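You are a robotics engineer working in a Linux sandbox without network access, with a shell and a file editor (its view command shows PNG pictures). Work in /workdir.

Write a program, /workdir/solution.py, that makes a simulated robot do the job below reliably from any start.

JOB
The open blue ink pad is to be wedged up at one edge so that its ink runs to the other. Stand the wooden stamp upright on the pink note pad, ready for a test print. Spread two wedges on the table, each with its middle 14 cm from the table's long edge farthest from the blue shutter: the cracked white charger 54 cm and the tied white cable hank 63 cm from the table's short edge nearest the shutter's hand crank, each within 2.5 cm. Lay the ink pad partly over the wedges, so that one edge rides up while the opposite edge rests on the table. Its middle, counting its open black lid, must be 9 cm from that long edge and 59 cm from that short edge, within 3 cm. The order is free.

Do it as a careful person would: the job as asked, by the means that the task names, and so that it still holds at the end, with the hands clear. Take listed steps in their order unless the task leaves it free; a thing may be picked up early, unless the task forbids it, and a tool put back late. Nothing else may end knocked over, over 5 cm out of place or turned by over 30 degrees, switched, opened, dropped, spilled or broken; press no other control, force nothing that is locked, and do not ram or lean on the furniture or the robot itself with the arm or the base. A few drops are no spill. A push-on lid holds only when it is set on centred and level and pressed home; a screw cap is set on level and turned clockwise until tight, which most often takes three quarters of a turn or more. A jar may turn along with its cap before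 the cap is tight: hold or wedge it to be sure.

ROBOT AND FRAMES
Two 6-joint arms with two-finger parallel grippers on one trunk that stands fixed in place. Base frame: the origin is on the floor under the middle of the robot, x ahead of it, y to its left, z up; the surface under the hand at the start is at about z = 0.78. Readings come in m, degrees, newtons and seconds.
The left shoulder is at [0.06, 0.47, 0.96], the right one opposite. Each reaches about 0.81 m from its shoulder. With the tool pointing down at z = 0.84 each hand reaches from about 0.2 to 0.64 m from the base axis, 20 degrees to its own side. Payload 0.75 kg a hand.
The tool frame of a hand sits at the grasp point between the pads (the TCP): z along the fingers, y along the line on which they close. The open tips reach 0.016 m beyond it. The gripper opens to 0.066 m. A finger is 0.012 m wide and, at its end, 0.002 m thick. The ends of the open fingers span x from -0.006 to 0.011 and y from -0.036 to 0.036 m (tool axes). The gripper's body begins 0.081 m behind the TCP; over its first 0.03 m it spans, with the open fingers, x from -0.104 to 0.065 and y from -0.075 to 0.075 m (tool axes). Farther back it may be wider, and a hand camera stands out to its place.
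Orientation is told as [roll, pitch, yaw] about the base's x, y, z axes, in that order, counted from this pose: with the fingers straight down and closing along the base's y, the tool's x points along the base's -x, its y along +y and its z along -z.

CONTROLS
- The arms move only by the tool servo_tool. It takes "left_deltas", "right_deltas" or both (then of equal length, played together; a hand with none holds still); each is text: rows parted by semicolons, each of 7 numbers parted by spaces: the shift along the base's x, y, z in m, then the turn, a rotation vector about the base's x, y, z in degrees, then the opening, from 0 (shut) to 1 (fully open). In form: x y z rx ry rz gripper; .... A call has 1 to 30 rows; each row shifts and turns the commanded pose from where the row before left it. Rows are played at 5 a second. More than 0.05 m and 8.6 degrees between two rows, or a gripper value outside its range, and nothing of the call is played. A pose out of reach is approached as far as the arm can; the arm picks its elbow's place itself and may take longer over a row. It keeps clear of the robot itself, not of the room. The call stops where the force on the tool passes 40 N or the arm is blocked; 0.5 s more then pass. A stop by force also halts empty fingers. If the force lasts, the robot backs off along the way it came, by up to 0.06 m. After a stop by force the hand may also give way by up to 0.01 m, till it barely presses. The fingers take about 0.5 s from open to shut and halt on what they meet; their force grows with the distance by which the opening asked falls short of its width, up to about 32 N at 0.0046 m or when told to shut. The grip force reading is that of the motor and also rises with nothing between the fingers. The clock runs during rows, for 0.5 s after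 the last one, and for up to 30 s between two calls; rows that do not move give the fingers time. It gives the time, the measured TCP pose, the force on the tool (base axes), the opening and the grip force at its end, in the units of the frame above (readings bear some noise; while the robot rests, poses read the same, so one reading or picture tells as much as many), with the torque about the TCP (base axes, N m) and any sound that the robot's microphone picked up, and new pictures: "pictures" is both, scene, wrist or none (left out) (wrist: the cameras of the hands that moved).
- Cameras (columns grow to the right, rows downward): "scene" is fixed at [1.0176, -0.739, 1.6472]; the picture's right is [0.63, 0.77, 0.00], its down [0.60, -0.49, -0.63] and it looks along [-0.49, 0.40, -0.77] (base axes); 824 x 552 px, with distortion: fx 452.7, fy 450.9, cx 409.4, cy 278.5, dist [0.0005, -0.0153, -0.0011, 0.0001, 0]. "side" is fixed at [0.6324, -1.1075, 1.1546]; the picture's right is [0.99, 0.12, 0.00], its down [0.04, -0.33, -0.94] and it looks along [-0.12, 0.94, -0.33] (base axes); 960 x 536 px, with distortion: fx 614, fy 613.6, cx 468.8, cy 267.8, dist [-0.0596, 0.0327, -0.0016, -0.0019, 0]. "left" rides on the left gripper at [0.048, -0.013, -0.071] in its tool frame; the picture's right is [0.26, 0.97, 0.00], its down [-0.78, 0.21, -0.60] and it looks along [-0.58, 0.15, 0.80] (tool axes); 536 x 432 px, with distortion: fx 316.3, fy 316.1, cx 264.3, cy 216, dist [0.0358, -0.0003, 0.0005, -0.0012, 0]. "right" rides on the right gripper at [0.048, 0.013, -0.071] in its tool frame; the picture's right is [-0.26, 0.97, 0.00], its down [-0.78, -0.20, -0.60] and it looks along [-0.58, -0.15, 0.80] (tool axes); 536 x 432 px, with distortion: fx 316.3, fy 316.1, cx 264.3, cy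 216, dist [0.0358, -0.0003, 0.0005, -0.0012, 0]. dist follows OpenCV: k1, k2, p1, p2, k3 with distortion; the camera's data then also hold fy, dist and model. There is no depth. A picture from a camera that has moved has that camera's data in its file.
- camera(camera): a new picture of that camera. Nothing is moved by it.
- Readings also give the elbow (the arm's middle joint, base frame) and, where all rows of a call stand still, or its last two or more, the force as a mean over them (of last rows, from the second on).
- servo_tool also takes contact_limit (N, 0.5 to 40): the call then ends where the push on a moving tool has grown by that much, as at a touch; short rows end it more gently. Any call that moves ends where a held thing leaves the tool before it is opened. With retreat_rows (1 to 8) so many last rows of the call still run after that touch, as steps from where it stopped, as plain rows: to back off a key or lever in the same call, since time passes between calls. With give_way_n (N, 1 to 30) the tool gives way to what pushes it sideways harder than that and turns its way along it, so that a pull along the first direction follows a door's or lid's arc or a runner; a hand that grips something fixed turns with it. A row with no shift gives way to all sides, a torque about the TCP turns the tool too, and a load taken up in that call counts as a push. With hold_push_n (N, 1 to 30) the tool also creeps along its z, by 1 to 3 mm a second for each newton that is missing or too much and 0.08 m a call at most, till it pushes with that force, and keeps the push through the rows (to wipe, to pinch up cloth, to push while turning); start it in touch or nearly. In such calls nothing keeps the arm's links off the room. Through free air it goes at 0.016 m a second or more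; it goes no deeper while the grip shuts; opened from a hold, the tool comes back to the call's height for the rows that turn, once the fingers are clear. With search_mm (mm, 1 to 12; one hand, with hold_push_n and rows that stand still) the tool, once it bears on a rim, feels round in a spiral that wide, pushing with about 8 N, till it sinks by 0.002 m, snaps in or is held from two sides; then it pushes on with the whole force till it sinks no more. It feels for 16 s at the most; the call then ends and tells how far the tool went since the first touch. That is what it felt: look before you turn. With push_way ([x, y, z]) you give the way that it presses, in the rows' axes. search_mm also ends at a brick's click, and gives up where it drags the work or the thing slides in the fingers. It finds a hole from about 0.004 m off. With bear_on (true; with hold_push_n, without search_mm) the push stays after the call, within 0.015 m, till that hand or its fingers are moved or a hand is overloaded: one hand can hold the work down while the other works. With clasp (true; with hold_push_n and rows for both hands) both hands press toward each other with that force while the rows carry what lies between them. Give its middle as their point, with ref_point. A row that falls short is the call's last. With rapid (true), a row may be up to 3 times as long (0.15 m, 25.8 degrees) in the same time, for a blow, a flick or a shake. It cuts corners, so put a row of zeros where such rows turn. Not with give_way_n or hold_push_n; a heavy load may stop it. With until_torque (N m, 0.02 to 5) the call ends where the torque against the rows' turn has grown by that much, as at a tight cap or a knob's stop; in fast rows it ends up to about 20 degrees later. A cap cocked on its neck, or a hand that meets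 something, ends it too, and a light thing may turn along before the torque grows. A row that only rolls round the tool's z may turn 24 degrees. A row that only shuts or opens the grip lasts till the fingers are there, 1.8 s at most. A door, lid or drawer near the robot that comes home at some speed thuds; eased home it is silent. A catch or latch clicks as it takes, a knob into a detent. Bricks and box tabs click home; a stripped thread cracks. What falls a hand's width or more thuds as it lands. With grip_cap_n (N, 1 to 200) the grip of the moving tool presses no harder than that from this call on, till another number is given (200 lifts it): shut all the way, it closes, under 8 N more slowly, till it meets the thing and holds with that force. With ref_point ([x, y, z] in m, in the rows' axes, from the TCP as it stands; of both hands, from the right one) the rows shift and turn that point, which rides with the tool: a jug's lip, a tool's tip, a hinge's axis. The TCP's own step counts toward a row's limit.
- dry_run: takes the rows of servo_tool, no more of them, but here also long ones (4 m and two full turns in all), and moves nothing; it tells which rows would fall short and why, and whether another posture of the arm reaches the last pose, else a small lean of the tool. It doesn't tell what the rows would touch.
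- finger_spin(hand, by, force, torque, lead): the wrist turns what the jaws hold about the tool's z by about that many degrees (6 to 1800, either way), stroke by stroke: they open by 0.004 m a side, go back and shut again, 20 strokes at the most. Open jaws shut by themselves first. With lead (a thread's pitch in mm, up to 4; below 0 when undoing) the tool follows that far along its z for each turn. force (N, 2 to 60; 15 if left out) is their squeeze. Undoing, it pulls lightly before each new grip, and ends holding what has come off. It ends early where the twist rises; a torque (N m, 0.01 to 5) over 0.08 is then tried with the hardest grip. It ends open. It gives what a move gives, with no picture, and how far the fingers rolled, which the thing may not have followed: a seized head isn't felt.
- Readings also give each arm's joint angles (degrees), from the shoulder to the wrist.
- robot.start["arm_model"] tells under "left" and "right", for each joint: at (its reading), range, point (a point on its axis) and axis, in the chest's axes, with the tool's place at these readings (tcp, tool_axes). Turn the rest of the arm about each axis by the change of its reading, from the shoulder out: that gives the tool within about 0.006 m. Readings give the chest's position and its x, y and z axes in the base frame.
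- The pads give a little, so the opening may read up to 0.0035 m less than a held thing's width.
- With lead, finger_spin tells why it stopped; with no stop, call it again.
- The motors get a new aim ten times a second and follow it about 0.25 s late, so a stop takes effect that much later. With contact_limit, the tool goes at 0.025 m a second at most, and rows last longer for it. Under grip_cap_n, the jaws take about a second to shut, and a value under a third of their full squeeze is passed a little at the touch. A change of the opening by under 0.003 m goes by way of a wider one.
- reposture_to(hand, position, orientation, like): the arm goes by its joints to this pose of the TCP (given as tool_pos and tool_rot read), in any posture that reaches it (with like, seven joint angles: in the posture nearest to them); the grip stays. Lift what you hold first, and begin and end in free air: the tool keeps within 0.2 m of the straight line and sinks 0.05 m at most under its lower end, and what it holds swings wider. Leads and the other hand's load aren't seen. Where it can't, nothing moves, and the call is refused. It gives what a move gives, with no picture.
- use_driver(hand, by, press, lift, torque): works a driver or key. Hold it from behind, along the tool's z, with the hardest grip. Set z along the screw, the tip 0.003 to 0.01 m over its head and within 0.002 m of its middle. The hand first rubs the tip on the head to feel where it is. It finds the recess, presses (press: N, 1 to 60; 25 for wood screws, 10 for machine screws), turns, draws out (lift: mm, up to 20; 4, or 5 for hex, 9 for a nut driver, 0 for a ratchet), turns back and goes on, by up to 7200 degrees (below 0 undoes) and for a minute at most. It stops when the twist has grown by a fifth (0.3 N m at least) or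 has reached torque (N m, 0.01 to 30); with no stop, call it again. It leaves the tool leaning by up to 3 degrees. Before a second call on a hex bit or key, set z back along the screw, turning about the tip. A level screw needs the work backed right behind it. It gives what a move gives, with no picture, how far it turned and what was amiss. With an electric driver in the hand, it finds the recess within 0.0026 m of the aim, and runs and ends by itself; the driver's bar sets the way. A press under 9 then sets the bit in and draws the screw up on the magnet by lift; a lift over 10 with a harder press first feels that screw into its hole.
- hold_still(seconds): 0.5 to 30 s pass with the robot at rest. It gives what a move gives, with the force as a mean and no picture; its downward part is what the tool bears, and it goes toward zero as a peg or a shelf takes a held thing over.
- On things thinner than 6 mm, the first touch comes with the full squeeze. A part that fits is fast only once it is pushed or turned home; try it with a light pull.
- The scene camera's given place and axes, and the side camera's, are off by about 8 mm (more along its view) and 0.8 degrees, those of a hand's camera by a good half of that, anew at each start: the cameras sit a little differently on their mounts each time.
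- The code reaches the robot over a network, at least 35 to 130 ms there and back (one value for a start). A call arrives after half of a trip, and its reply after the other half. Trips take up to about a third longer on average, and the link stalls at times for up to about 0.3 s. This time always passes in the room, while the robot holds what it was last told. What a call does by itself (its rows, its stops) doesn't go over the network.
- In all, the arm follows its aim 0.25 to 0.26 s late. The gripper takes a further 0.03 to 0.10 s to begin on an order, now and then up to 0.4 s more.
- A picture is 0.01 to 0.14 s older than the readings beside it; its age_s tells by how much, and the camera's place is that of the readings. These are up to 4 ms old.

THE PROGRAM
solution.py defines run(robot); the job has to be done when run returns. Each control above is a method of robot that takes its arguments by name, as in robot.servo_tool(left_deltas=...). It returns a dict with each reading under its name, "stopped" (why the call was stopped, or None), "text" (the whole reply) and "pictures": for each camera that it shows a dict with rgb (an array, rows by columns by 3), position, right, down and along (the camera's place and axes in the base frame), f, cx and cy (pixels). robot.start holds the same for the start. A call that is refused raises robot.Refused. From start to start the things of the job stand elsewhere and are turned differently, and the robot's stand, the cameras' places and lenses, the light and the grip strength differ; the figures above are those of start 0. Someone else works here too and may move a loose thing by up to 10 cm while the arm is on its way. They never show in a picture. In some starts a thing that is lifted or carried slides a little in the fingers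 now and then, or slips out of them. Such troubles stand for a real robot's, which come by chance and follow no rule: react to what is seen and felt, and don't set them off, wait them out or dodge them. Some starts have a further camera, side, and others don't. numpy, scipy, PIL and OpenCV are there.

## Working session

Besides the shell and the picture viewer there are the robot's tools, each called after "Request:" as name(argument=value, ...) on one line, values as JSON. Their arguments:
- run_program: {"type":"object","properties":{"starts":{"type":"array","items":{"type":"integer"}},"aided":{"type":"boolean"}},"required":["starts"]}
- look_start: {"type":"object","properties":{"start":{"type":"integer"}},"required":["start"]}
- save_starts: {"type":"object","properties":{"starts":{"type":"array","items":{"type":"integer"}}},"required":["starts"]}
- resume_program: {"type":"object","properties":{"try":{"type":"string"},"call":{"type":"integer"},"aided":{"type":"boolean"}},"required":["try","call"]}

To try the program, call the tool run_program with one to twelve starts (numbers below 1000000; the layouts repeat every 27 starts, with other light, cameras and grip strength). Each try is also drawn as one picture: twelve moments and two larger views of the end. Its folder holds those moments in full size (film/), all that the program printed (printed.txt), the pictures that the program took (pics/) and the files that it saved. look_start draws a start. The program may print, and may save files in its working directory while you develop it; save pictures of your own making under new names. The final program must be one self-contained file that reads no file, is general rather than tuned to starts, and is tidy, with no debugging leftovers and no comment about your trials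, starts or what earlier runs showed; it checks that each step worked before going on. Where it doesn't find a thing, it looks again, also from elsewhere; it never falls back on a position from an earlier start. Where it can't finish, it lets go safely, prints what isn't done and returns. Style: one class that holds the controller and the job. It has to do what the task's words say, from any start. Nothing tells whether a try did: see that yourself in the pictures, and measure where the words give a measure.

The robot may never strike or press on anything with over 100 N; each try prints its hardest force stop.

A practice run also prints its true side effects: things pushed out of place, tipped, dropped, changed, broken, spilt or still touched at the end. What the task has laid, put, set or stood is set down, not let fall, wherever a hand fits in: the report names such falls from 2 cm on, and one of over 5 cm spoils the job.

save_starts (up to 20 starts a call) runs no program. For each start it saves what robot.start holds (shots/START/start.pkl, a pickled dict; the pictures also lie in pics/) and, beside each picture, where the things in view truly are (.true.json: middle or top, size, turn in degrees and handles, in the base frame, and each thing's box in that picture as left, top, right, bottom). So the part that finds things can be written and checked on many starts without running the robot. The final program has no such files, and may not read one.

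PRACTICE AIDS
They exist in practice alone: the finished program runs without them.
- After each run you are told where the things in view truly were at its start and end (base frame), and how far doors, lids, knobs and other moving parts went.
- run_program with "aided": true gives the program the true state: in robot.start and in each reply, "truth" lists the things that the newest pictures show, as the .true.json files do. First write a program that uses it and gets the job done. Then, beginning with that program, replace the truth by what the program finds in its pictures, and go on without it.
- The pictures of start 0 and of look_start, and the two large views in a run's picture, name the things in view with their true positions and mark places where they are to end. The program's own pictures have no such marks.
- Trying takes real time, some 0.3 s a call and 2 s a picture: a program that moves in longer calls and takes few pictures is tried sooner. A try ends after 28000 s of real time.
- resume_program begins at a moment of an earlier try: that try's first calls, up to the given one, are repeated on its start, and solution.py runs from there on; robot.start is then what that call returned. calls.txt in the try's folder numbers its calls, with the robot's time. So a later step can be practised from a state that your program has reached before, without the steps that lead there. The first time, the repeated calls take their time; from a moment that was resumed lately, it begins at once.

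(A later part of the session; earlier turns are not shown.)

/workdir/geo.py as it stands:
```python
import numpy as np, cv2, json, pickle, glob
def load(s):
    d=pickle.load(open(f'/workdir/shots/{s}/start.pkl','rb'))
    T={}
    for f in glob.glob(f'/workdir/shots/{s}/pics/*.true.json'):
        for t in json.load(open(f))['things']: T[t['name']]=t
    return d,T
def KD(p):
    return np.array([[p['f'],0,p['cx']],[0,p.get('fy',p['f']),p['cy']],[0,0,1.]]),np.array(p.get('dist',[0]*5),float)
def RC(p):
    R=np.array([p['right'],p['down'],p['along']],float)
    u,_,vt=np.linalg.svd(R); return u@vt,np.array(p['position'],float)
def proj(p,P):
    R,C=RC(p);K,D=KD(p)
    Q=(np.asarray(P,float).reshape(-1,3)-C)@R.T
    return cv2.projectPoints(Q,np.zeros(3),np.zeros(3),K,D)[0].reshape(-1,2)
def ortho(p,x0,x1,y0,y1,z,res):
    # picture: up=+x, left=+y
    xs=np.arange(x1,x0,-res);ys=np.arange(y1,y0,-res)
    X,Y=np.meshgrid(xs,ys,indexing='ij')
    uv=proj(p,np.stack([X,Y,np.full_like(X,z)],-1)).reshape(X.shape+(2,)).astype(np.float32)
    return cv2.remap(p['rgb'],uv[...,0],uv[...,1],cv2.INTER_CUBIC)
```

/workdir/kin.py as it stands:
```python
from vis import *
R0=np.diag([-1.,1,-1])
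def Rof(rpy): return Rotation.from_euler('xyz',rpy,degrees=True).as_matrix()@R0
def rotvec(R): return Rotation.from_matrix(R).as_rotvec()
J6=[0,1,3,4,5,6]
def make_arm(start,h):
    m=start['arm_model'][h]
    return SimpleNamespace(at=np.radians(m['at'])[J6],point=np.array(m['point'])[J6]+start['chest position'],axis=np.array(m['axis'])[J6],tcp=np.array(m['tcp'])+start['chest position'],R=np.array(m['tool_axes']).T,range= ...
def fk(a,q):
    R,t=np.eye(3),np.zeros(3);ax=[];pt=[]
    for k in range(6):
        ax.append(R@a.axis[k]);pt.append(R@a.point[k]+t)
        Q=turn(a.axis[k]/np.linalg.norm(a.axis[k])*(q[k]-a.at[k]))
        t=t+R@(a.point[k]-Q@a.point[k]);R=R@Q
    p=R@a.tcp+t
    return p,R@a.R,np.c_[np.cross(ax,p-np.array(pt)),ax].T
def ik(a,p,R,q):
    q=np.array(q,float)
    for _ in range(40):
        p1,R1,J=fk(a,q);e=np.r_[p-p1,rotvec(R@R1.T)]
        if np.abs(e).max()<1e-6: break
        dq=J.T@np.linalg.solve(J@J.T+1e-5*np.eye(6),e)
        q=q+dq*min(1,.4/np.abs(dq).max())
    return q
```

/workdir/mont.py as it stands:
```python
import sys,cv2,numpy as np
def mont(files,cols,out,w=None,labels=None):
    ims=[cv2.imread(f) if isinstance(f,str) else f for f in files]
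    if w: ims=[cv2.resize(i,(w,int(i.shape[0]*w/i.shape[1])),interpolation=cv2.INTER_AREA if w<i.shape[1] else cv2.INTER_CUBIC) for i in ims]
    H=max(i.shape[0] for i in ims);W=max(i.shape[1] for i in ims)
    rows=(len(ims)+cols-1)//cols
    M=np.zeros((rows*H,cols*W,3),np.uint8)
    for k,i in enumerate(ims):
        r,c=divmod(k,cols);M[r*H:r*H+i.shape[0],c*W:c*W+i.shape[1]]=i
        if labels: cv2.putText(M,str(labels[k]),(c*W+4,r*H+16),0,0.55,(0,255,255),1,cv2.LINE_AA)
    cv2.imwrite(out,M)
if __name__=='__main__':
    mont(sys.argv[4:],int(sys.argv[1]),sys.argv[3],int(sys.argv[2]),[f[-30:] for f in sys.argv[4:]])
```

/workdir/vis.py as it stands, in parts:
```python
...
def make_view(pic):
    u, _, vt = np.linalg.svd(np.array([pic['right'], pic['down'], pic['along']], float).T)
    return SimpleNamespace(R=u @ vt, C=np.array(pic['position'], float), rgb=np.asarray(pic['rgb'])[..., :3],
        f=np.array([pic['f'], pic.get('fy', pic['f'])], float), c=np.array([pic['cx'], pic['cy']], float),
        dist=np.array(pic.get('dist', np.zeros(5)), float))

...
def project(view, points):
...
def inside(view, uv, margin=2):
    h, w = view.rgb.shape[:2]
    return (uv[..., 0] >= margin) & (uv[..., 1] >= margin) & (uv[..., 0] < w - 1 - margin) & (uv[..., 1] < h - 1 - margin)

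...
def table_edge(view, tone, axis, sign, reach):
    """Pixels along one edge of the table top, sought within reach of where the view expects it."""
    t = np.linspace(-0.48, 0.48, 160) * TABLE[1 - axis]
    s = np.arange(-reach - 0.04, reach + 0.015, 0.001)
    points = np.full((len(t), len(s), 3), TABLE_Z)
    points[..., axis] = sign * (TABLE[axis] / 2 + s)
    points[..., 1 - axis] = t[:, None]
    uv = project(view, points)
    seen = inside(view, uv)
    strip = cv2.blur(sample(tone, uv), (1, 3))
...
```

```bash
cd /workdir; cat > t6.py <<'E'
from kin import *
import pickle,sys
np.set_printoptions(suppress=True,linewidth=200,formatter={'float':lambda v:f'{v:5.1f}'})
log=pickle.load(open(sys.argv[1]+'/log.pkl','rb'))
for h in('left','right'):
  a=make_arm(log[0],h);qp=None;cp=None
  for e in log:
    q=np.radians(e[h+'_joint angles'])[J6];qc=ik(a,*e['cmd'][h],q)
    if cp is not None and abs(qc-cp).max()>1e-3:
        t=e['tag']
        if t[0]=='j':
            k=int(t[1]);print(f"{t} {np.degrees(q-qp)[k]:.1f}/{np.degrees(qc-q)[k]:.1f}",end=' | ' if t[2:]!='+3' else f' {np.degrees(qc-q)}\n')
        else: print(f"\n{t:5s} dq {np.degrees(q-qp)} lag {np.degrees(qc-q)} q2,3 {np.degrees(q[1:3])}",end='')
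    qp=q;cp=qc
E
python3 t6.py runs/005_start7
```

```text
move  dq [-29.3   0.9  20.2   0.6 -22.3 -29.5] lag [  0.6   0.6   0.3  -0.6  -0.3   1.0] q2,3 [ 14.2  91.4]j1+3 2.6/1.0 [  0.6   1.0  -0.3  -0.7   0.3   1.0]
j1+1 0.8/1.2 | j1+1 1.0/1.2 | j1-1 0.0/0.2 | j1-1 0.0/-0.8 | j1-1 -0.9/-0.9 | j1-1 -0.9/-1.0 | j1-1 -0.9/-1.1 | j1-1 -0.9/-1.2 | j1+1 0.0/-0.2 | j1+1 0.0/0.8 | j1+1 0.8/1.0 | j1-1 0.0/-0.0 | j2+3 2.6/-0.1 [  0.4  -0.0  -0.1  -0.7   0.2   0.8]
j2+1 1.1/-0.2 | j2+1 1.1/-0.3 | j2-1 -0.5/-0.8 | j2-1 -0.8/-1.0 | j2-1 -0.9/-1.1 | j2-1 -1.0/-1.1 | j2-1 -1.1/-1.0 | j2-1 -1.1/-0.9 | j2+1 0.1/0.0 | j2+1 1.2/-0.2 | j2+1 1.1/-0.3 | j2-1 -0.3/-1.0 | j4+3 2.7/0.2 [  0.4   0.1  -0.7  -0.6   0.2   0.7]
j4+1 0.6/0.6 | j4+1 1.1/0.5 | j4-1 -0.5/-0.0 | j4-1 -0.7/-0.3 | j4-1 -1.2/-0.1 | j4-1 -0.7/-0.4 | j4-1 -1.1/-0.3 | j4-1 -1.1/-0.2 | j4+1 0.2/0.6 | j4+1 1.1/0.5 | j4+1 1.0/0.5 | j4-1 -0.1/-0.4 | j0+3 2.6/0.6 [  0.6   0.1  -0.5  -0.7  -0.0   0.6]
j0+1 1.2/0.4 | j0+1 0.7/0.7 | j0-1 -0.5/0.2 | j0-1 -0.7/-0.1 | j0-1 -1.3/0.2 | j0-1 -0.9/0.1 | j0-1 -1.0/0.1 | j0-1 -0.8/-0.1 | j0+1 0.6/0.3 | j0+1 0.9/0.4 | j0+1 1.1/0.3 | j0-1 -0.8/0.1 | j3+3 2.7/-0.4 [  0.1   0.2  -0.4  -0.4  -0.1   0.6]
j3+1 0.8/-0.2 | j3+1 1.2/-0.4 | j3-1 -0.6/-0.8 | j3-1 -1.2/-0.6 | j3-1 -0.7/-0.9 | j3-1 -1.1/-0.8 | j3-1 -1.1/-0.7 | j3-1 -0.6/-1.1 | j3+1 0.3/-0.4 | j3+1 0.9/-0.3 | j3+1 1.0/-0.3 | j3-1 -0.4/-0.9 | j5+3 2.6/0.9 [  0.2   0.2  -0.5  -0.9   0.1   0.9]
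j5+1 0.8/1.1 | j5+1 1.3/0.8 | j5-1 0.0/-0.2 | j5-1 -1.4/0.2 | j5-1 -0.7/-0.1 | j5-1 -1.7/0.6 | j5-1 -1.0/0.6 | j5-1 -0.5/0.1 | j5+1 0.1/1.0 | j5+1 1.4/0.6 | j5+1 0.9/0.7 | j5-1 -0.3/-0.0 | 
rnd   dq [-14.3  -8.3  14.8 -10.8 -10.1 -16.7] lag [  0.5  -0.9   0.3  -1.4  -0.6   1.3] q2,3 [  7.2 108.2]
rnd   dq [  7.8  20.2 -36.0  20.6  16.1  11.5] lag [  0.2   0.7  -1.2  -0.4   0.4   0.3] q2,3 [ 27.4  72.2]
rnd   dq [ -3.5 -28.0  43.8 -11.1 -22.1 -13.1] lag [  0.8  -0.5  -0.3  -1.4  -0.2   1.4] q2,3 [ -0.6 116.0]
rnd   dq [ 21.9  10.2 -19.8  -0.5  11.1  68.2] lag [ -0.0   1.0  -1.4   0.7   0.7  -0.0] q2,3 [  9.6  96.2]
rnd   dq [-23.8   9.4 -10.9  -2.9  -1.3 -24.0] lag [ -0.2   1.2  -1.9  -0.3   0.8   0.1] q2,3 [ 19.0  85.3]
rnd   dq [ 22.3  13.8 -23.5   3.7  22.8  17.4] lag [ -0.1   0.8  -1.3   0.4   0.9  -0.1] q2,3 [ 32.8  61.8]
rnd   dq [ -7.9 -35.5  54.6   6.9 -30.6 -16.0] lag [ -0.1  -0.6   0.1   0.1   0.1  -0.2] q2,3 [ -2.7 116.4]
rnd   dq [  2.7  26.9 -43.1  -6.9  21.9  -1.9] lag [  0.3   0.9  -1.4  -0.4   1.0  -0.0] q2,3 [ 24.2  73.3]
rnd   dq [ -8.7 -28.2  41.3  -9.0 -11.2  -2.1] lag [ -0.1  -0.6   0.5  -0.3  -0.5   0.3] q2,3 [ -4.0 114.6]
rnd   dq [ 20.1  31.6 -46.5   9.2  23.3  -9.4] lag [  0.3   0.5  -0.7  -0.2   0.5  -0.1] q2,3 [ 27.6  68.1]
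rnd   dq [  0.6   4.3  -5.0  -0.3  -1.3 -14.4] lag [  0.2   1.0  -1.5  -0.6   0.5  -0.1] q2,3 [ 31.9  63.1]
rnd   dq [-12.2 -29.9  43.9 -11.9 -20.9   7.2] lag [ -0.1  -1.2   0.7  -0.7  -0.5   0.9] q2,3 [  2.0 107.0]
rnd   dq [-11.2  22.9 -31.3  19.5   0.5  18.4] lag [  0.0   0.7  -1.1   0.2   0.8   0.3] q2,3 [ 24.9  75.7]
rnd   dq [-14.3  -1.5   3.9  -2.8  12.6 -69.2] lag [  0.4  -1.9   0.4  -1.2  -0.5   0.2] q2,3 [ 23.4  79.6]
rnd   dq [ 25.7  14.9 -29.4   0.7   1.7  33.9] lag [  0.3   0.7  -1.5  -0.7   0.4   0.5] q2,3 [ 38.3  50.2]
rnd   dq [ -1.4 -11.0  26.8   1.2 -18.3   4.7] lag [  0.1  -1.6  -0.3  -0.4   0.0   0.4] q2,3 [ 27.3  77.0]
rnd   dq [ -1.9 -23.6  32.4  -8.8   3.6   1.8] lag [  0.1  -1.0   0.5  -0.9   0.0   0.7] q2,3 [  3.7 109.4]
rnd   dq [-12.9  19.6 -34.6   5.6  10.9 -32.1] lag [  0.2   0.6  -0.5  -0.8  -0.2  -0.1] q2,3 [ 23.3  74.8]
rnd   dq [ 11.3   9.7  -8.6  -2.3 -12.2  56.0] lag [  0.1   0.8  -1.5  -0.3   0.9   0.2] q2,3 [ 33.0  66.2]
rnd   dq [  5.9   2.8  -6.8   2.0  15.7 -17.7] lag [  0.2   0.6  -1.2  -0.4   0.5  -0.2] q2,3 [ 35.8  59.4]
rnd   dq [-22.3 -26.0  38.1  -0.1 -13.7 -30.4] lag [  0.1  -1.4   0.5  -0.8  -0.7   0.1] q2,3 [  9.8  97.5]
rnd   dq [ 31.9   0.8   2.5  -4.3  -8.7  49.6] lag [  0.1   1.1  -1.1  -0.1  -0.1   0.3] q2,3 [ 10.6 100.0]
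rnd   dq [-30.1  16.4 -30.6  -0.7  24.2  -3.1] lag [ -0.2   1.2  -1.9  -0.2   1.0  -0.0] q2,3 [ 27.0  69.4]
rnd   dq [ 10.7  -7.0  21.5   2.7 -23.4 -52.3] lag [  0.3  -1.4   0.3  -0.9  -0.6   0.6] q2,3 [ 20.0  90.9]
rnd   dq [ -5.7  -9.6  10.8  -5.6   4.2  -2.4] lag [  0.4  -1.4   0.8  -1.4  -0.7   0.9] q2,3 [ 10.4 101.7]
rnd   dq [  9.8  23.4 -37.8  -5.6  13.5  56.5] lag [  0.2   1.2  -1.7  -0.2   1.0   0.3] q2,3 [ 33.8  63.9]
rnd   dq [  9.4 -19.0  32.8   6.0  -6.9  28.2] lag [  0.0  -0.8  -0.4   0.6   0.1   0.1] q2,3 [ 14.8  96.7]
rnd   dq [-19.5  -3.2   1.1   4.2  -8.1 -23.3] lag [  0.2  -0.4  -1.1   0.1  -0.0   0.0] q2,3 [ 11.6  97.8]
rnd   dq [-11.4 -15.3  15.3   3.8   6.4 -57.1] lag [  0.8  -1.0   0.8  -1.0  -0.7   0.9] q2,3 [ -3.7 113.1]
rnd   dq [ 20.1  21.5 -20.3  -0.5   4.3  12.6] lag [  0.6   0.8  -0.5  -0.9  -0.3   0.7] q2,3 [ 17.8  92.8]
move  dq [ -5.1 -34.3  16.5  -2.5   9.0  12.3] lag [  0.5  -0.6   0.6  -1.0  -0.2   1.0] q2,3 [-16.5 109.3]
move  dq [ -6.4  12.3 -12.3   0.2  -0.6  -6.1] lag [ -0.4   0.8  -1.2  -0.1   0.3  -0.5] q2,3 [ 23.3  74.7]j1+3 3.3/0.5 [ -0.3   0.5  -0.7  -0.1   0.4  -0.4]
j1+1 0.8/0.7 | j1+1 0.9/0.8 | j1-1 0.0/-0.2 | j1-1 0.0/-1.2 | j1-1 -0.6/-1.6 | j1-1 -0.9/-1.7 | j1-1 -1.4/-1.3 | j1-1 -0.9/-1.4 | j1+1 0.0/-0.4 | j1+1 0.0/0.6 | j1+1 0.7/0.9 | j1-1 0.1/-0.2 | j2+3 2.7/-0.1 [  0.0  -0.2  -0.1  -0.1   0.0   0.3]
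j2+1 1.0/-0.1 | j2+1 1.0/-0.1 | j2-1 -0.2/-0.9 | j2-1 -0.9/-1.0 | j2-1 -1.1/-0.9 | j2-1 -0.8/-1.1 | j2-1 -1.2/-0.9 | j2-1 -1.1/-0.8 | j2+1 0.7/-0.5 | j2+1 0.7/-0.2 | j2+1 0.9/-0.1 | j2-1 -0.5/-0.6 | j4+3 2.6/0.6 [  0.0  -0.2  -0.6  -0.1   0.6   0.2]
j4+1 1.0/0.6 | j4+1 0.8/0.8 | j4-1 -0.3/0.1 | j4-1 -1.2/0.3 | j4-1 -0.4/-0.3 | j4-1 -1.0/-0.3 | j4-1 -0.9/-0.4 | j4-1 -1.2/-0.2 | j4+1 -0.1/0.9 | j4+1 1.4/0.5 | j4+1 0.9/0.6 | j4-1 -0.4/0.0 | 
```

```bash
cd /workdir; cat > t7.py <<'E'
from kin import *
import pickle,sys
np.set_printoptions(suppress=True,linewidth=200,formatter={'float':lambda v:f'{v:5.2f}'})
h='left'
for run in ['004_start7','005_start7']:
  log=pickle.load(open(f'runs/{run}/log.pkl','rb'));a=make_arm(log[0],h);L=[];Tq=[]
  for e in log[:112]:
    if h+'_joint angles' not in e: continue
    q=np.radians(e[h+'_joint angles'])[J6];qc=ik(a,*e['cmd'][h],q)
    tau=fk(a,q)[2].T@np.r_[e[h+'_ft_force'],e[h+'_wrist_torque']]
    L.append(np.degrees(qc-q));Tq.append(tau)
    if run<'005' or (e['tag']=='rnd' and len(L)<95): print(e['tag'],L[-1],tau,e[h+'_ft_force'])
  L=np.array(L);Tq=np.array(Tq)
for k in range(6):
    c=np.polyfit(Tq[:,k],L[:,k],1);print(k,c,np.std(L[:,k]-np.polyval(c,Tq[:,k])),np.std(L[:,k]))
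E
python3 t7.py
```

```text
start [ 0.05 -0.04  0.05 -0.05  0.07  0.09] [-0.15 -0.23 -0.27 -0.10 -0.04  0.03] [0.5, -0.3, 0.8]
above [ 0.18  0.45 -0.02 -0.48 -0.78  0.33] [-0.04  0.96  4.80 -0.08  3.34  0.03] [-13.7, 6.2, -2.6]
still [ 0.28  0.35  0.08 -0.48 -0.68  0.33] [ 0.07  1.17  4.52 -0.06  3.02  0.03] [-12.4, 5.3, -3.0]
move [ 0.23  0.81  0.21 -0.48 -0.87  0.58] [ 0.52 -1.53 -0.17  0.16  0.80  0.01] [-2.8, -0.1, 4.2]
move [ 0.63  1.19 -0.59 -0.48 -0.35  0.97] [ 0.03 -0.60  1.10 -0.14  1.32 -0.07] [-4.4, 2.2, 2.7]
move [ 0.05 -1.38  0.04 -0.58 -0.41  0.40] [ 0.10  0.19 -4.82  0.04 -3.28  0.02] [16.9, -6.2, -3.0]
move [ 0.49 -1.87  1.18 -0.94 -2.29  0.36] [-0.06  0.19 -5.04  0.10 -3.37  0.05] [16.8, -7.5, -3.1]
move [ 0.22 -1.98  1.59 -0.94 -2.89  0.59] [ 0.25  0.11 -4.72  0.08 -3.05  0.01] [15.6, -6.5, -2.6]
move [ 0.39 -1.80  1.61 -1.04 -3.00  0.76] [-0.08 -0.07 -4.88  0.05 -3.05  0.06] [16.2, -4.3, -2.2]
move [ 0.44 -1.85  1.61 -0.95 -2.85  0.72] [ 0.08  0.18 -4.47  0.25 -2.84  0.12] [15.5, -2.7, -2.7]
move [-0.11  0.34  1.30  0.97 -2.06 -1.14] [ 0.00 -2.07 -1.93  0.44 -0.50 -0.03] [2.1, -0.5, 4.2]
rnd [ 0.51 -0.90  0.35 -1.36 -0.58  1.33] [ 0.42 -0.25 -4.99 -0.04 -2.91  0.08] [15.5, -5.2, 0.0]
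rnd [ 0.24  0.68 -1.18 -0.43  0.43  0.34] [ 0.47  0.73  3.45 -0.26  2.52 -0.02] [-11.1, 5.4, -1.2]
rnd [ 0.75 -0.51 -0.31 -1.37 -0.23  1.45] [ 0.25 -0.17 -4.55  0.27 -2.56  0.09] [13.2, -6.4, 0.4]
rnd [-0.03  1.04 -1.44  0.65  0.72 -0.04] [-0.22  1.30  5.11 -0.18  2.68 -0.05] [-10.3, 10.8, -4.2]
rnd [-0.17  1.25 -1.93 -0.31  0.84  0.05] [ 0.21  1.25  5.22  0.32  3.51  0.05] [-15.4, 4.7, -1.8]
rnd [-0.12  0.75 -1.32  0.37  0.91 -0.10] [-0.18  2.03  5.71 -0.22  3.80  0.01] [-15.4, 14.7, -4.7]
rnd [-0.11 -0.63  0.13  0.11  0.12 -0.17] [-0.27 -0.24 -4.41  0.06 -2.44 -0.02] [11.5, -7.9, 1.1]
rnd [ 0.32  0.88 -1.42 -0.38  1.05 -0.00] [-0.21  2.31  5.78  0.00  3.28  0.02] [-14.2, 11.4, -6.0]
rnd [-0.09 -0.57  0.49 -0.35 -0.51  0.29] [ 0.59  0.11 -4.21  0.13 -2.53  0.06] [12.1, -7.7, 0.7]
rnd [ 0.30  0.50 -0.68 -0.18  0.53 -0.07] [-0.28  1.83  5.67 -0.28  3.49  0.01] [-12.9, 15.8, -5.3]
rnd [ 0.24  0.97 -1.54 -0.55  0.53 -0.11] [-0.34  1.62  5.45 -0.08  4.10  0.06] [-12.4, 15.4, -2.8]
rnd [-0.07 -1.19  0.68 -0.69 -0.47  0.89] [ 0.70 -0.19 -4.71 -0.04 -2.76  0.00] [12.1, -9.8, 1.7]
rnd [ 0.00  0.67 -1.11  0.16  0.84  0.28] [ 0.56  1.87  5.73 -0.34  3.46 -0.08] [-16.9, 8.1, -4.3]
rnd [ 0.39 -1.93  0.41 -1.23 -0.47  0.23] [-0.18 -0.10 -4.84  0.29 -3.96  0.06] [17.6, -4.2, -1.1]
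0 [-0.01  0.31] 0.19425685242404073 0.19429895620892168
1 [ 0.05  0.02] 0.6186683346808676 0.6208701016510019
2 [-0.13 -0.53] 0.32165813639008456 0.5187464642343841
3 [-0.91 -0.57] 0.2828568791676774 0.31882304700863173
4 [ 0.10  0.09] 0.2993775774857671 0.35266909762811227
5 [-0.84  0.54] 0.3284481713476769 0.3300926680053805
```

```bash
cd /workdir; cat > t8.py <<'E'
from loc import *
from kin import *
from geo import load
from mont import mont
ims=[];lab=[];c=[]
for s in range(40):
    d,T=load(s)
    for cam in('side','scene'):
        v=make_view(d['pictures'][cam])
        for h in('left','right'):
            p=np.array(d[h+'_tool_pos']);uv=project(v,p+[0,0,.07]);k=v.f[0]/np.linalg.norm(p-v.C)
            if inside(v,uv,k*.12): c.append((-k,s,cam,h,v,p,Rof(d[h+'_tool_rot'])))
c.sort(key=lambda a:a[0])
for k,s,cam,h,v,p,R in [a for a in c if a[2]=='side'][:8]+[a for a in c if a[2]=='scene'][:4]:
    uv=project(v,p+[0,0,.07]);r=int(-k*.15)
    o=cv2.getRectSubPix(v.rgb,(2*r,2*r),tuple(map(float,uv)))[...,::-1]
    o=cv2.resize((np.clip(o/255*3,0,1)**.6*255).astype(np.uint8),(480,480),interpolation=cv2.INTER_CUBIC)
    B=np.array([[-.104,-.075,-.081],[.065,-.075,-.081],[.065,.075,-.081],[-.104,.075,-.081]])
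    f=lambda P:np.int32((project(v,np.array(P)@R.T+p)-uv)*240/r+240)
    cv2.polylines(o,[f(B)],True,(0,0,255));
    for P in([0,.033,.016],[0,-.033,.016],[.048,0,-.071]): cv2.circle(o,tuple(f(P)),2,(0,255,0),-1)
    ims.append(o);lab.append(f'{s} {cam} {h}')
mont(ims,4,'v/a.png',None,lab)
E
python3 t8.py
```

```text
(no output)
```

View /workdir/v/a.png

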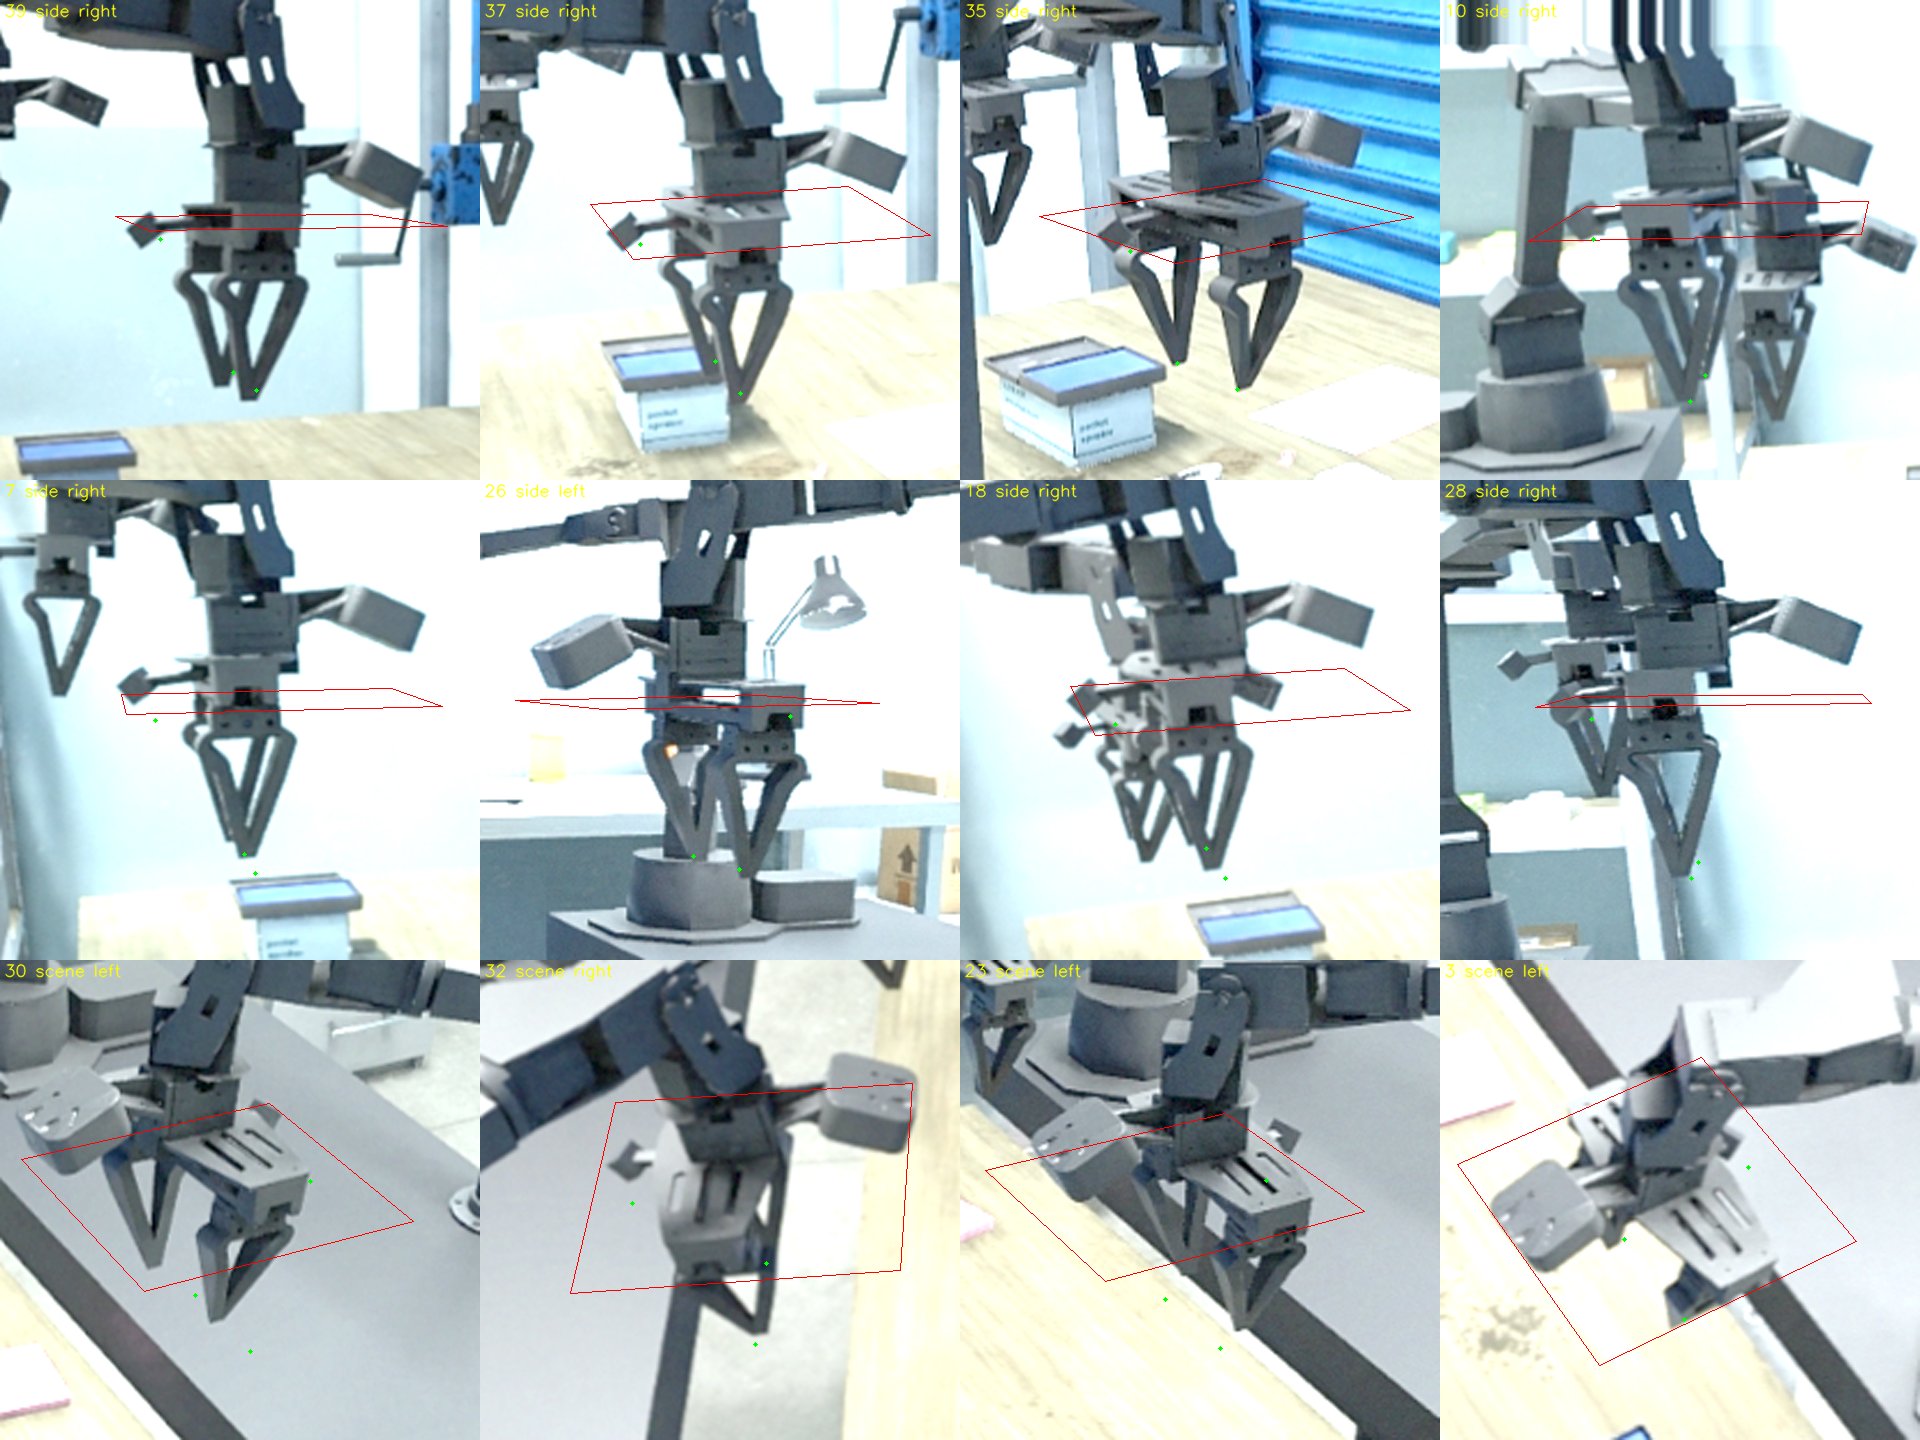

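```bash
cd /workdir; mkdir -p src; cat > src/a_head.py <<'E'
from types import SimpleNamespace

import cv2
import numpy as np
from scipy.ndimage import map_coordinates
from scipy.optimize import least_squares, minimize
from scipy.spatial.transform import Rotation

TABLE_Z = 0.78
TABLE = np.array([0.76, 1.22])
MAP_STEP = 0.002
UP = np.array([0.0, 0.0, 1.0])
TOOL_DOWN = np.diag([-1.0, 1.0, -1.0])
FULL_OPENING = 0.066
TIP = np.array([0.003, 0.0, 0.016])
JOINTS = [0, 1, 3, 4, 5, 6]
FRICTION_LAG = np.radians([0.25, 1.1, 0.5, 0.27, 0.4, 0.4])

E
cat > src/b_geom.py <<'E'

# ---------------------------------------------------------------- geometry

def turn(vector):
    return cv2.Rodrigues(np.asarray(vector, float))[0]


def yawed(angle):
    return turn(UP * angle)


def turn_between(a, b):
    """Rotation vector that takes orientation a to orientation b."""
    return Rotation.from_matrix(b @ a.T).as_rotvec()


def grid(low, high, step, z):
    x, y = np.meshgrid(np.arange(low[0], high[0], step), np.arange(low[1], high[1], step), indexing='ij')
    return np.stack([x, y, np.full_like(x, z)], -1)


def tool_pose(arm, q):
    """TCP position, tool axes and Jacobian for the joint angles q."""
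    R, t, axes, points = np.eye(3), np.zeros(3), [], []
    for axis, point, angle in zip(arm.axes, arm.points, q - arm.q0):
        axes.append(R @ axis)
        points.append(R @ point + t)
        joint = turn(axis * angle)
        t, R = t + R @ (point - joint @ point), R @ joint
    p = R @ arm.p0 + t
    return p, R @ arm.R0, np.c_[np.cross(axes, p - np.array(points)), axes].T


def joint_angles(arm, p, R, q):
    """Joint angles near q that put the tool at the pose, or as near to it as they get."""
    for _ in range(40):
        at, axes, jacobian = tool_pose(arm, q)
        miss = np.r_[p - at, turn_between(axes, R)]
        if abs(miss).max() < 1e-5:
            break
        step = jacobian.T @ np.linalg.solve(jacobian @ jacobian.T + 1e-4 * np.eye(6), miss)
        q = q + step * min(1.0, 0.4 / abs(step).max())
    return q


# ---------------------------------------------------------------- cameras

def make_view(picture):
    u, _, vt = np.linalg.svd(np.array([picture['right'], picture['down'], picture['along']], float).T)
    rgb = np.asarray(picture['rgb'])[..., :3].astype(np.float32)
    return SimpleNamespace(R=u @ vt, C=np.array(picture['position'], float), rgb=rgb, memo={},
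                           f=np.array([picture['f'], picture.get('fy', picture['f'])], float),
                           c=np.array([picture['cx'], picture['cy']], float),
                           dist=np.array(picture.get('dist', np.zeros(5)), float))


def moved(view, R, C):
    return SimpleNamespace(**{**vars(view), 'R': R, 'C': C})


def project(view, points):
    local = (np.asarray(points, float) - view.C) @ view.R
    depth = np.maximum(local[..., 2], 1e-3)
    x, y = np.clip(local[..., 0] / depth, -1.6, 1.6), np.clip(local[..., 1] / depth, -1.6, 1.6)
    k1, k2, p1, p2, k3 = view.dist
    r2 = x * x + y * y
    k = 1 + r2 * (k1 + r2 * (k2 + r2 * k3))
    bent = np.stack([x * k + 2 * p1 * x * y + p2 * (r2 + 2 * x * x), y * k + p1 * (r2 + 2 * y * y) + 2 * p2 * x * y], -1)
    return bent * view.f + view.c


def rays(view, pixels):
    matrix = np.array([[view.f[0], 0, view.c[0]], [0, view.f[1], view.c[1]], [0, 0, 1]])
    flat = cv2.undistortPoints(np.asarray(pixels, float).reshape(-1, 1, 2), matrix, view.dist).reshape(-1, 2)
    return np.c_[flat, np.ones(len(flat))] @ view.R.T


def on_plane(view, pixels, z):
    along = rays(view, pixels)
    return view.C + along * ((z - view.C[2]) / along[:, 2])[:, None]


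def inside(view, pixels, margin=2):
    return ((pixels >= margin) & (pixels < np.array(view.rgb.shape[1::-1]) - 1 - margin)).all(-1)


def sample(image, pixels):
    """Values of the image at a two-dimensional array of pixels."""
    pixels = np.asarray(pixels, np.float32)
    return cv2.remap(image, pixels[..., 0], pixels[..., 1], cv2.INTER_LINEAR, borderMode=cv2.BORDER_REPLICATE)


def tones(view, blur=0.6):
    """Log brightness, redness (over green) and yellowness (green over blue) of each pixel."""
    if blur not in view.memo:
        r, g, b = np.moveaxis(np.log(cv2.GaussianBlur(view.rgb, (0, 0), blur) + 6), 2, 0)
        view.memo[blur] = np.dstack([(r + g + b) / 3, r - g, g - b])
    return view.memo[blur]

E
cat > src/c_table.py <<'E'

# ---------------------------------------------------------------- the table as a reference

GROUND = grid(0.006 - TABLE / 2, TABLE / 2 - 0.006, MAP_STEP, TABLE_Z)


def table_edge(view, axis, sign, reach):
    """Pixels along one edge of the table top, sought within reach of where the view expects it."""
    along = np.linspace(-0.48, 0.48, 160) * TABLE[1 - axis]
    across = np.arange(-reach - 0.04, reach + 0.015, 0.001)
    points = np.full((len(along), len(across), 3), TABLE_Z)
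    points[..., axis] = sign * (TABLE[axis] / 2 + across)
    points[..., 1 - axis] = along[:, None]
    pixels = project(view, points)
    seen = inside(view, pixels)
    strip = cv2.blur(sample(tones(view), pixels), (1, 3))
    change = np.linalg.norm((strip - np.median(strip[:, :30], 1)[:, None]) / (0.45, 0.10, 0.16), axis=2)
    off_table = cv2.blur(np.clip(2 * change - 0.8, 0, 1), (11, 1))
    gain = (np.roll(off_table, -6, 1) - 1.5 * np.roll(off_table, 6, 1)).clip(0)
    gain *= np.roll(seen, -6, 1) & np.roll(seen, 12, 1) & (abs(across) <= reach)
    rows, best, line = np.arange(len(along)), 4.0, None
    for slope in np.linspace(-0.8, 0.8, 51) * reach:
        columns = np.arange(len(across)) + np.round(slope * along / 0.001).astype(int)[:, None]
        columns = columns.clip(0, len(across) - 1)
        total = np.take_along_axis(gain, columns, 1).sum(0)
        if total.max() > best:
            best, line = total.max(), columns[:, total.argmax()]
    if line is None:
        return np.zeros((0, 2))
    near = (line[:, None] + np.arange(-5, 6)).clip(0, len(across) - 1)
    colour = np.exp(strip[..., :1]) * (strip * (0, 1, 1) + (1, 0, 0))
    steep = np.take_along_axis(np.linalg.norm(np.gradient(colour, axis=1), axis=2), near, 1)
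    weight = (steep - 0.5 * steep.max(1, keepdims=True)).clip(1e-9)
    edge = (pixels[rows[:, None], near] * weight[..., None]).sum(1) / weight.sum(1)[:, None]
    return edge[gain[rows, line] > 0.4]


def find_table(view):
    """The view re-posed in the table's frame, and that frame's origin in the base frame; None without a table."""
    step = 0.004
    ground = grid((0.0, -0.95), (1.3, 0.95), step, TABLE_Z)
    pixels = project(view, ground)
    top, seen = sample(tones(view), pixels), inside(view, pixels)
    wood = np.median(top[seen & (abs(ground[..., 0] - 0.6) < 0.2) & (abs(ground[..., 1]) < 0.4)], 0)
    like = np.exp(-0.5 * (((top - wood) / (0.7, 0.08, 0.14)) ** 2).sum(2))
    window = tuple(int(n) for n in TABLE[::-1] / step)
    cover = cv2.boxFilter(np.where(seen, like - 0.45, 0), -1, window, borderType=cv2.BORDER_CONSTANT)
    x = np.r_[np.zeros(4), ground[np.unravel_index(cover.argmax(), cover.shape)][:2]]

    def posed(x):
        return moved(view, turn(x[:3]) @ view.R, view.C - (x[4], x[5], x[3]))

    def misses(x):
        e = [on_plane(posed(x), edge, TABLE_Z)[:, axis] * sign - TABLE[axis] / 2 for axis, sign, edge in edges]
        e = np.concatenate(e) / 0.002
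        return np.r_[0.3 * e / (1 + e * e) ** 0.25, x[:3] / 0.012, x[3] / 0.008]

    for reach in (0.07, 0.03, 0.012):
        edges = [(axis, sign, table_edge(posed(x), axis, sign, reach)) for axis in (0, 1) for sign in (-1, 1)]
        edges = [edge for edge in edges if len(edge[2]) > 5]
        if len(edges) < 3:
            return None
        x = least_squares(misses, x, x_scale=0.01).x
    return posed(x), np.r_[x[4:], 0]


def wood_tones(view, blur=0.6):
    """Tones counted from those of the bare table top in this view."""
    if 'wood' not in view.memo:
        pixels = project(view, GROUND[::2, ::2])
        tone = sample(tones(view), pixels)[inside(view, pixels)]
        if len(tone) < 50:
            tone = tones(view).reshape(-1, 3)
        view.memo['wood'] = np.median(tone[tone[:, 2] > np.percentile(tone[:, 2], 90) - 0.15], 0)
    return tones(view, blur) - view.memo['wood']


def top_view(view, ground):
    """Log brightness of the table top as if seen from above, and a mask of where it is bare wood."""
    if 'bare' not in view.memo:
        tone = wood_tones(view, 1.0)
        bare = ((tone > (-0.9, -0.09, -0.15)) & (tone < (0.55, 0.2, 0.25))).all(2)
        view.memo['bare'] = cv2.erode(bare.astype(np.float32), np.ones((5, 5)))
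        view.memo['levels'] = [tones(view, blur)[..., 0].copy() for blur in (0.3, 1.0, 2.0, 4.0)]
    pixels = project(view, ground).astype(np.float32)
    a, b = np.gradient(pixels, axis=(0, 1))
    level = np.log2(np.sqrt(abs(a[..., 0] * b[..., 1] - a[..., 1] * b[..., 0])).clip(1, 8))
    light = sum(sample(image, pixels) * (1 - abs(level - k)).clip(0) for k, image in enumerate(view.memo['levels']))
    steep = np.linalg.norm(ground - view.C, axis=2) < 3.2 * (view.C[2] - TABLE_Z)
    return light, ((sample(view.memo['bare'], pixels) > 0.99) & inside(view, pixels) & steep).astype(np.float32)


def grain(light, mask, fine, coarse):
    """The wood's grain between two scales, freed of shading and contrast."""
    def smooth(image, sigma):
        return cv2.GaussianBlur(image * mask, (0, 0), sigma) / (cv2.GaussianBlur(mask, (0, 0), sigma) + 1e-4)

    band = smooth(light, fine) - smooth(light, coarse)
    return band / np.sqrt(smooth(band * band, 2 * coarse) + 0.008 ** 2)


def locate(view, table_map, pivot, doubt):
    """The view's true pose, from matching the grain that it shows with the table's map; None without a match.

    The given pose is doubted by doubt = (radians, metres), with turns taken about the pivot.
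    """
    i, j = np.nonzero(top_view(view, GROUND[::4, ::4])[1])
    if len(i) < 60:
        return None
    window = np.s_[max(4 * i.min() - 30, 0):4 * i.max() + 30, max(4 * j.min() - 30, 0):4 * j.max() + 30]
    ground, map_light, map_mask = GROUND[window], table_map[0][window], table_map[1][window]
    prior = np.diag(np.repeat(doubt, 3) ** -2.0)

    def posed(x):
        return moved(view, turn(x[:3]) @ view.R, pivot + turn(x[:3]) @ (view.C - pivot) + x[3:])

    def flow(x, points, ways):
        """How far the points on the table shift in the given ways with each part of the pose."""
        sight = points - posed(x).C
        normal = np.c_[ways, -(ways * sight[:, :2]).sum(1) / sight[:, 2]]
        return np.c_[np.cross(points - pivot - x[3:], normal), normal]

    def match_patches(x):
        light, mask = top_view(posed(x), ground)
        seen, known = grain(light, mask, 1.2, 6) * mask, np.pad(grain(map_light, map_mask, 1.2, 6) * map_mask, 32)
        stride, points, shifts = int(np.clip(np.sqrt(mask.sum() / 120), 6, 20)), [], []
        for i in range(0, seen.shape[0] - 32, stride):
            for j in range(0, seen.shape[1] - 40, stride):
                if mask[i:i + 32, j:j + 40].mean() > 0.5:
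                    fit = cv2.matchTemplate(known[i:i + 96, j:j + 104], seen[i:i + 32, j:j + 40], cv2.TM_CCORR)
                    points.append(ground[i + 16, j + 20])
                    shifts.append(np.unravel_index(fit.argmax(), fit.shape))
        if len(points) < 4:
            return x
        spread = np.array([0.002, 0.004])
        shifts = (np.array(shifts) - 32) * MAP_STEP / spread
        slopes = np.stack([flow(x, np.array(points), np.tile(way, (len(points), 1))) for way in np.eye(2) / spread], 1)
        random, trials = np.random.default_rng(0), []
        for _ in range(150):
            use = random.choice(len(points), 2, replace=False)
            for _ in range(3):
                J = slopes[use].reshape(-1, 6)
                step = np.linalg.solve(J.T @ J + prior, J.T @ shifts[use].ravel() - prior @ x)
                miss = np.linalg.norm(slopes @ step - shifts, axis=1)
                use = miss < 2.5
            trials.append((np.exp(-miss ** 2 / 4).sum() - 0.1 * (x + step) @ prior @ (x + step), x + step))
        return max(trials, key=lambda trial: trial[0])[1]

    def align(x, fine, coarse):
        light, mask = top_view(posed(x), ground)
        mask *= map_mask
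        use = cv2.erode(mask, np.ones((3, 3))) > 0
        use[::2] = False
        if use.sum() < 400:
            return x, 0.0
        seen, known = grain(light, mask, fine, coarse)[use], grain(map_light, mask, fine, coarse)
        layers, sight = [known, *np.gradient(known, MAP_STEP)], (ground[use] - posed(x).C) @ posed(x).R
        for _ in range(8):
            now = posed(x)
            along = sight @ now.R.T
            hits = now.C + along * ((TABLE_Z - now.C[2]) / along[:, 2])[:, None]
            cells = (hits[:, :2] - ground[0, 0, :2]).T / MAP_STEP
            found = np.stack([map_coordinates(layer, cells, order=1) for layer in layers], 1)
            J, miss = flow(x, hits, found[:, 1:]), seen - found[:, 0]
            weight = 1 / (1 + (miss / 0.8) ** 2) / (10 * fine ** 2)
            x = x + 1.3 * np.linalg.solve(J.T @ (J * weight[:, None]) + prior, J.T @ (weight * miss) - prior @ x)
        return x, np.corrcoef(seen, found[:, 0])[0, 1]

    for spin in (None, 0.0, 0.07, -0.07):
        x = np.zeros(6) if spin is None else match_patches(np.r_[0, 0, spin, 0, 0, 0])
        for fine, coarse in ((2.5, 10), (1.2, 6), (1.2, 6)):
            x, likeness = align(x, fine, coarse)
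        view.memo['likeness'] = likeness
        if likeness > (0.8 if spin is None else 0.7) and x @ prior @ x < 60:
            return posed(x)
    return None


def find_mount(view, opening):
    """A hand camera's true pose in the tool frame, from the outline of the open fingers; None if it is unclear."""
    corner_a, corner_b = np.array([0.0084, opening / 2 + 0.0004, 0.0169]), np.array([-0.0018, opening / 2, 0.0161])
    outline = [(corner_a + (0.0051, 0.0106, -0.025), corner_a), (corner_a, corner_b),
               (corner_b, corner_b + (-0.0137, 0.0036, -0.04))]
    share = np.linspace(0.08, 0.92, 24)[:, None]
    lines = np.array([(a + share * (b - a)) * (1, side, 1) for side in (-1, 1) for a, b in outline])
    way = np.gradient(project(view, lines), axis=1)
    outward = way[..., ::-1] * (1, -1) / np.linalg.norm(way, axis=2, keepdims=True)
    outward = (outward * np.repeat([1, -1], 3)[:, None, None]).reshape(-1, 2)
    points = lines.reshape(-1, 3)

    def posed(x):
        return moved(view, turn(x[:3]) @ view.R, view.C + x[3:])

    slope = np.dstack(np.gradient(tones(view, 2.0)[..., 0])[::-1]).clip(-0.08, 0.08)
    steps = np.arange(-0.012, 0.0121, 0.001)
    shifts = np.stack(np.meshgrid(steps, steps, 1.4 * steps), -1).reshape(-1, 1, 3) @ view.R.T
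    fit = (sample(slope, project(view, points - shifts)) * outward).sum((1, 2))
    x = np.r_[np.zeros(3), shifts[fit.argmax(), 0]]
    light = np.exp(tones(view)[..., 0])
    for reach in (5, 2.5):
        probes = project(posed(x), points)[:, None] + np.arange(-reach, reach, 0.25)[:, None] * outward[:, None]
        rise = np.gradient(sample(light, probes), axis=1)
        weight = (rise - 0.6 * rise.max(1, keepdims=True)).clip(1e-9)[..., None]
        edges = (probes * weight).sum(1) / weight.sum(1)

        def misses(x):
            e = ((project(posed(x), points) - edges) * outward).sum(1) / 0.5
            return np.r_[0.5 * e / (1 + e * e) ** 0.25, x[:3] / 0.006, x[3:] / 0.004]

        x = least_squares(misses, x, x_scale=0.003).x
    view.memo['mount'] = (abs(misses(x)[:-6]) < 0.6).mean(), x
    return posed(x) if (abs(misses(x)[:-6]) < 0.6).mean() > 0.8 else None

E
cat > t9.py <<'E'
exec(open('src/a_head.py').read()+open('src/b_geom.py').read()+open('src/c_table.py').read())
from geo import load
import time
np.set_printoptions(suppress=True,linewidth=200,precision=1)
for s in range(0,40,2):
  d,T=load(s)
  for h in('left','right'):
    v=make_view(d['pictures'][h]);R=Rotation.from_euler('xyz',d[h+'_tool_rot'],degrees=True).as_matrix()@TOOL_DOWN
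    v=moved(v,R.T@v.R,R.T@(v.C-d[h+'_tool_pos']));t=time.time()
    m=find_mount(v,.066);print(s,h,m is not None,round(v.memo['mount'][0],2),np.degrees(v.memo['mount'][1][:3]),v.memo['mount'][1][3:]*1000,round(time.time()-t,2),end='\n' if h=='right' else ' | ')
E
python3 t9.py
```

```text
0 left True 0.99 [ 0.3  0.4 -0.7] [ 4.9 -0.2  1.9] 1.02 | 0 right True 1.0 [ 0.2 -0.2  0.1] [-3.8 -0.3  4.6] 0.64
2 left True 0.99 [ 0.1 -0.3 -0.4] [-0.6  1.5  6.3] 0.69 | 2 right False 0.7 [ 0.2  0.1 -0.2] [  4.5   7.8 -12.5] 0.69
4 left True 0.99 [ 0.2 -0.3  0.1] [-2.   6.3  4.3] 0.62 | 4 right True 0.99 [-0.2 -0.1  0.3] [-1.3 -5.3  3.6] 0.65
6 left True 0.99 [ 0.   0.1 -0.5] [ 1.4  2.8 -4.3] 0.59 | 6 right True 0.97 [-0.5  0.1 -0.1] [-10.3   1.7   0.6] 0.76
8 left True 0.99 [-0.  -0.1 -0.1] [-2.6  0.8 -0.5] 0.54 | 8 right True 0.99 [-0.5  0.3  0.5] [ 2.   2.3 -2.7] 0.56
10 left True 0.99 [ 0.2 -0.1 -0.3] [-4.5  4.3 -0.1] 0.55 | 10 right True 0.99 [ 0.3 -0.1 -0. ] [-4.  -4.1  9.3] 0.73
12 left True 1.0 [-0.2 -0.   0.2] [ 1.1  4.4 -0.8] 0.6 | 12 right True 1.0 [ 0.1  0.4 -0.1] [ 5.  -1.1 -2.3] 0.59
14 left False 0.77 [-0.3  0.2  0.5] [ 0.9 -2.  -4.9] 0.64 | 14 right True 0.99 [-0.   0.1  0. ] [ 11.1   0.4 -13.1] 0.91
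16 left True 0.98 [0.  0.2 0. ] [2.  3.8 1.2] 0.63 | 16 right True 1.0 [ 0.1 -0.  -0.1] [-2.3 -5.4  3.5] 0.57
18 left True 0.97 [ 0.6  0.  -0.6] [-1.1  1.7  4.1] 0.77 | 18 right True 1.0 [0.1 0.1 0.5] [-7.3 -1.1  3.2] 0.66
20 left True 1.0 [ 0.3 -0.2 -0.7] [0.1 0.2 1.1] 0.68 | 20 right True 1.0 [ 0.   0.2 -0. ] [-0.2  3.8  0.8] 0.76
22 left True 1.0 [ 0.1 -0.  -0.4] [-5.2 -0.4  4. ] 0.71 | 22 right True 0.99 [-0.   0.3  0.3] [ 0.6  2.4 -1.3] 0.68
24 left True 1.0 [-0.1  0.3  0.1] [ 0.6  3.8 -0.3] 0.77 | 24 right True 0.99 [ 0.2  0.2 -0.2] [ 2.4 -2.6 -4.9] 0.7
26 left True 0.97 [ 0.1  0.2 -0. ] [-2.3 -0.4  3. ] 0.74 | 26 right False 0.73 [ 0.3 -0.4  0.1] [-0.9  1.1 -2.8] 0.82
28 left True 1.0 [0.1 0.2 0. ] [-4.1 -0.3  2.3] 0.69 | 28 right True 0.99 [-0.1  0.   0.1] [ 10.8   2.7 -11.6] 0.69
30 left True 0.99 [-0.1 -0.1 -0.9] [-7.2 -1.   4.9] 0.8 | 30 right True 0.99 [-0.2 -0.1 -0.2] [-0.3  3.5  2.6] 0.73
32 left True 0.99 [-0.3  0.2  0.2] [ 3.4  3.9 -0.9] 0.68 | 32 right True 1.0 [0.1 0.  0.1] [ 3.6  2.2 -6.8] 0.74
34 left True 0.99 [-0.3  0.   0.1] [-3.9 -4.1 -1.9] 0.66 | 34 right True 1.0 [-0.1  0.1  0. ] [ 1.1 -1.9  0.6] 0.74
36 left True 0.93 [ 0.1  0.2 -0.1] [6.4 1.5 0.2] 0.73 | 36 right True 1.0 [-0.2 -0.1  0.3] [-11.6   0.2   9.6] 0.65
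38 left True 1.0 [-0.1 -0.1 -0.3] [ 3.1  0.3 -5.2] 0.63 | 38 right True 1.0 [-0.3 -0.  -0.1] [-3.3 -2.2 -2.1] 0.65
```

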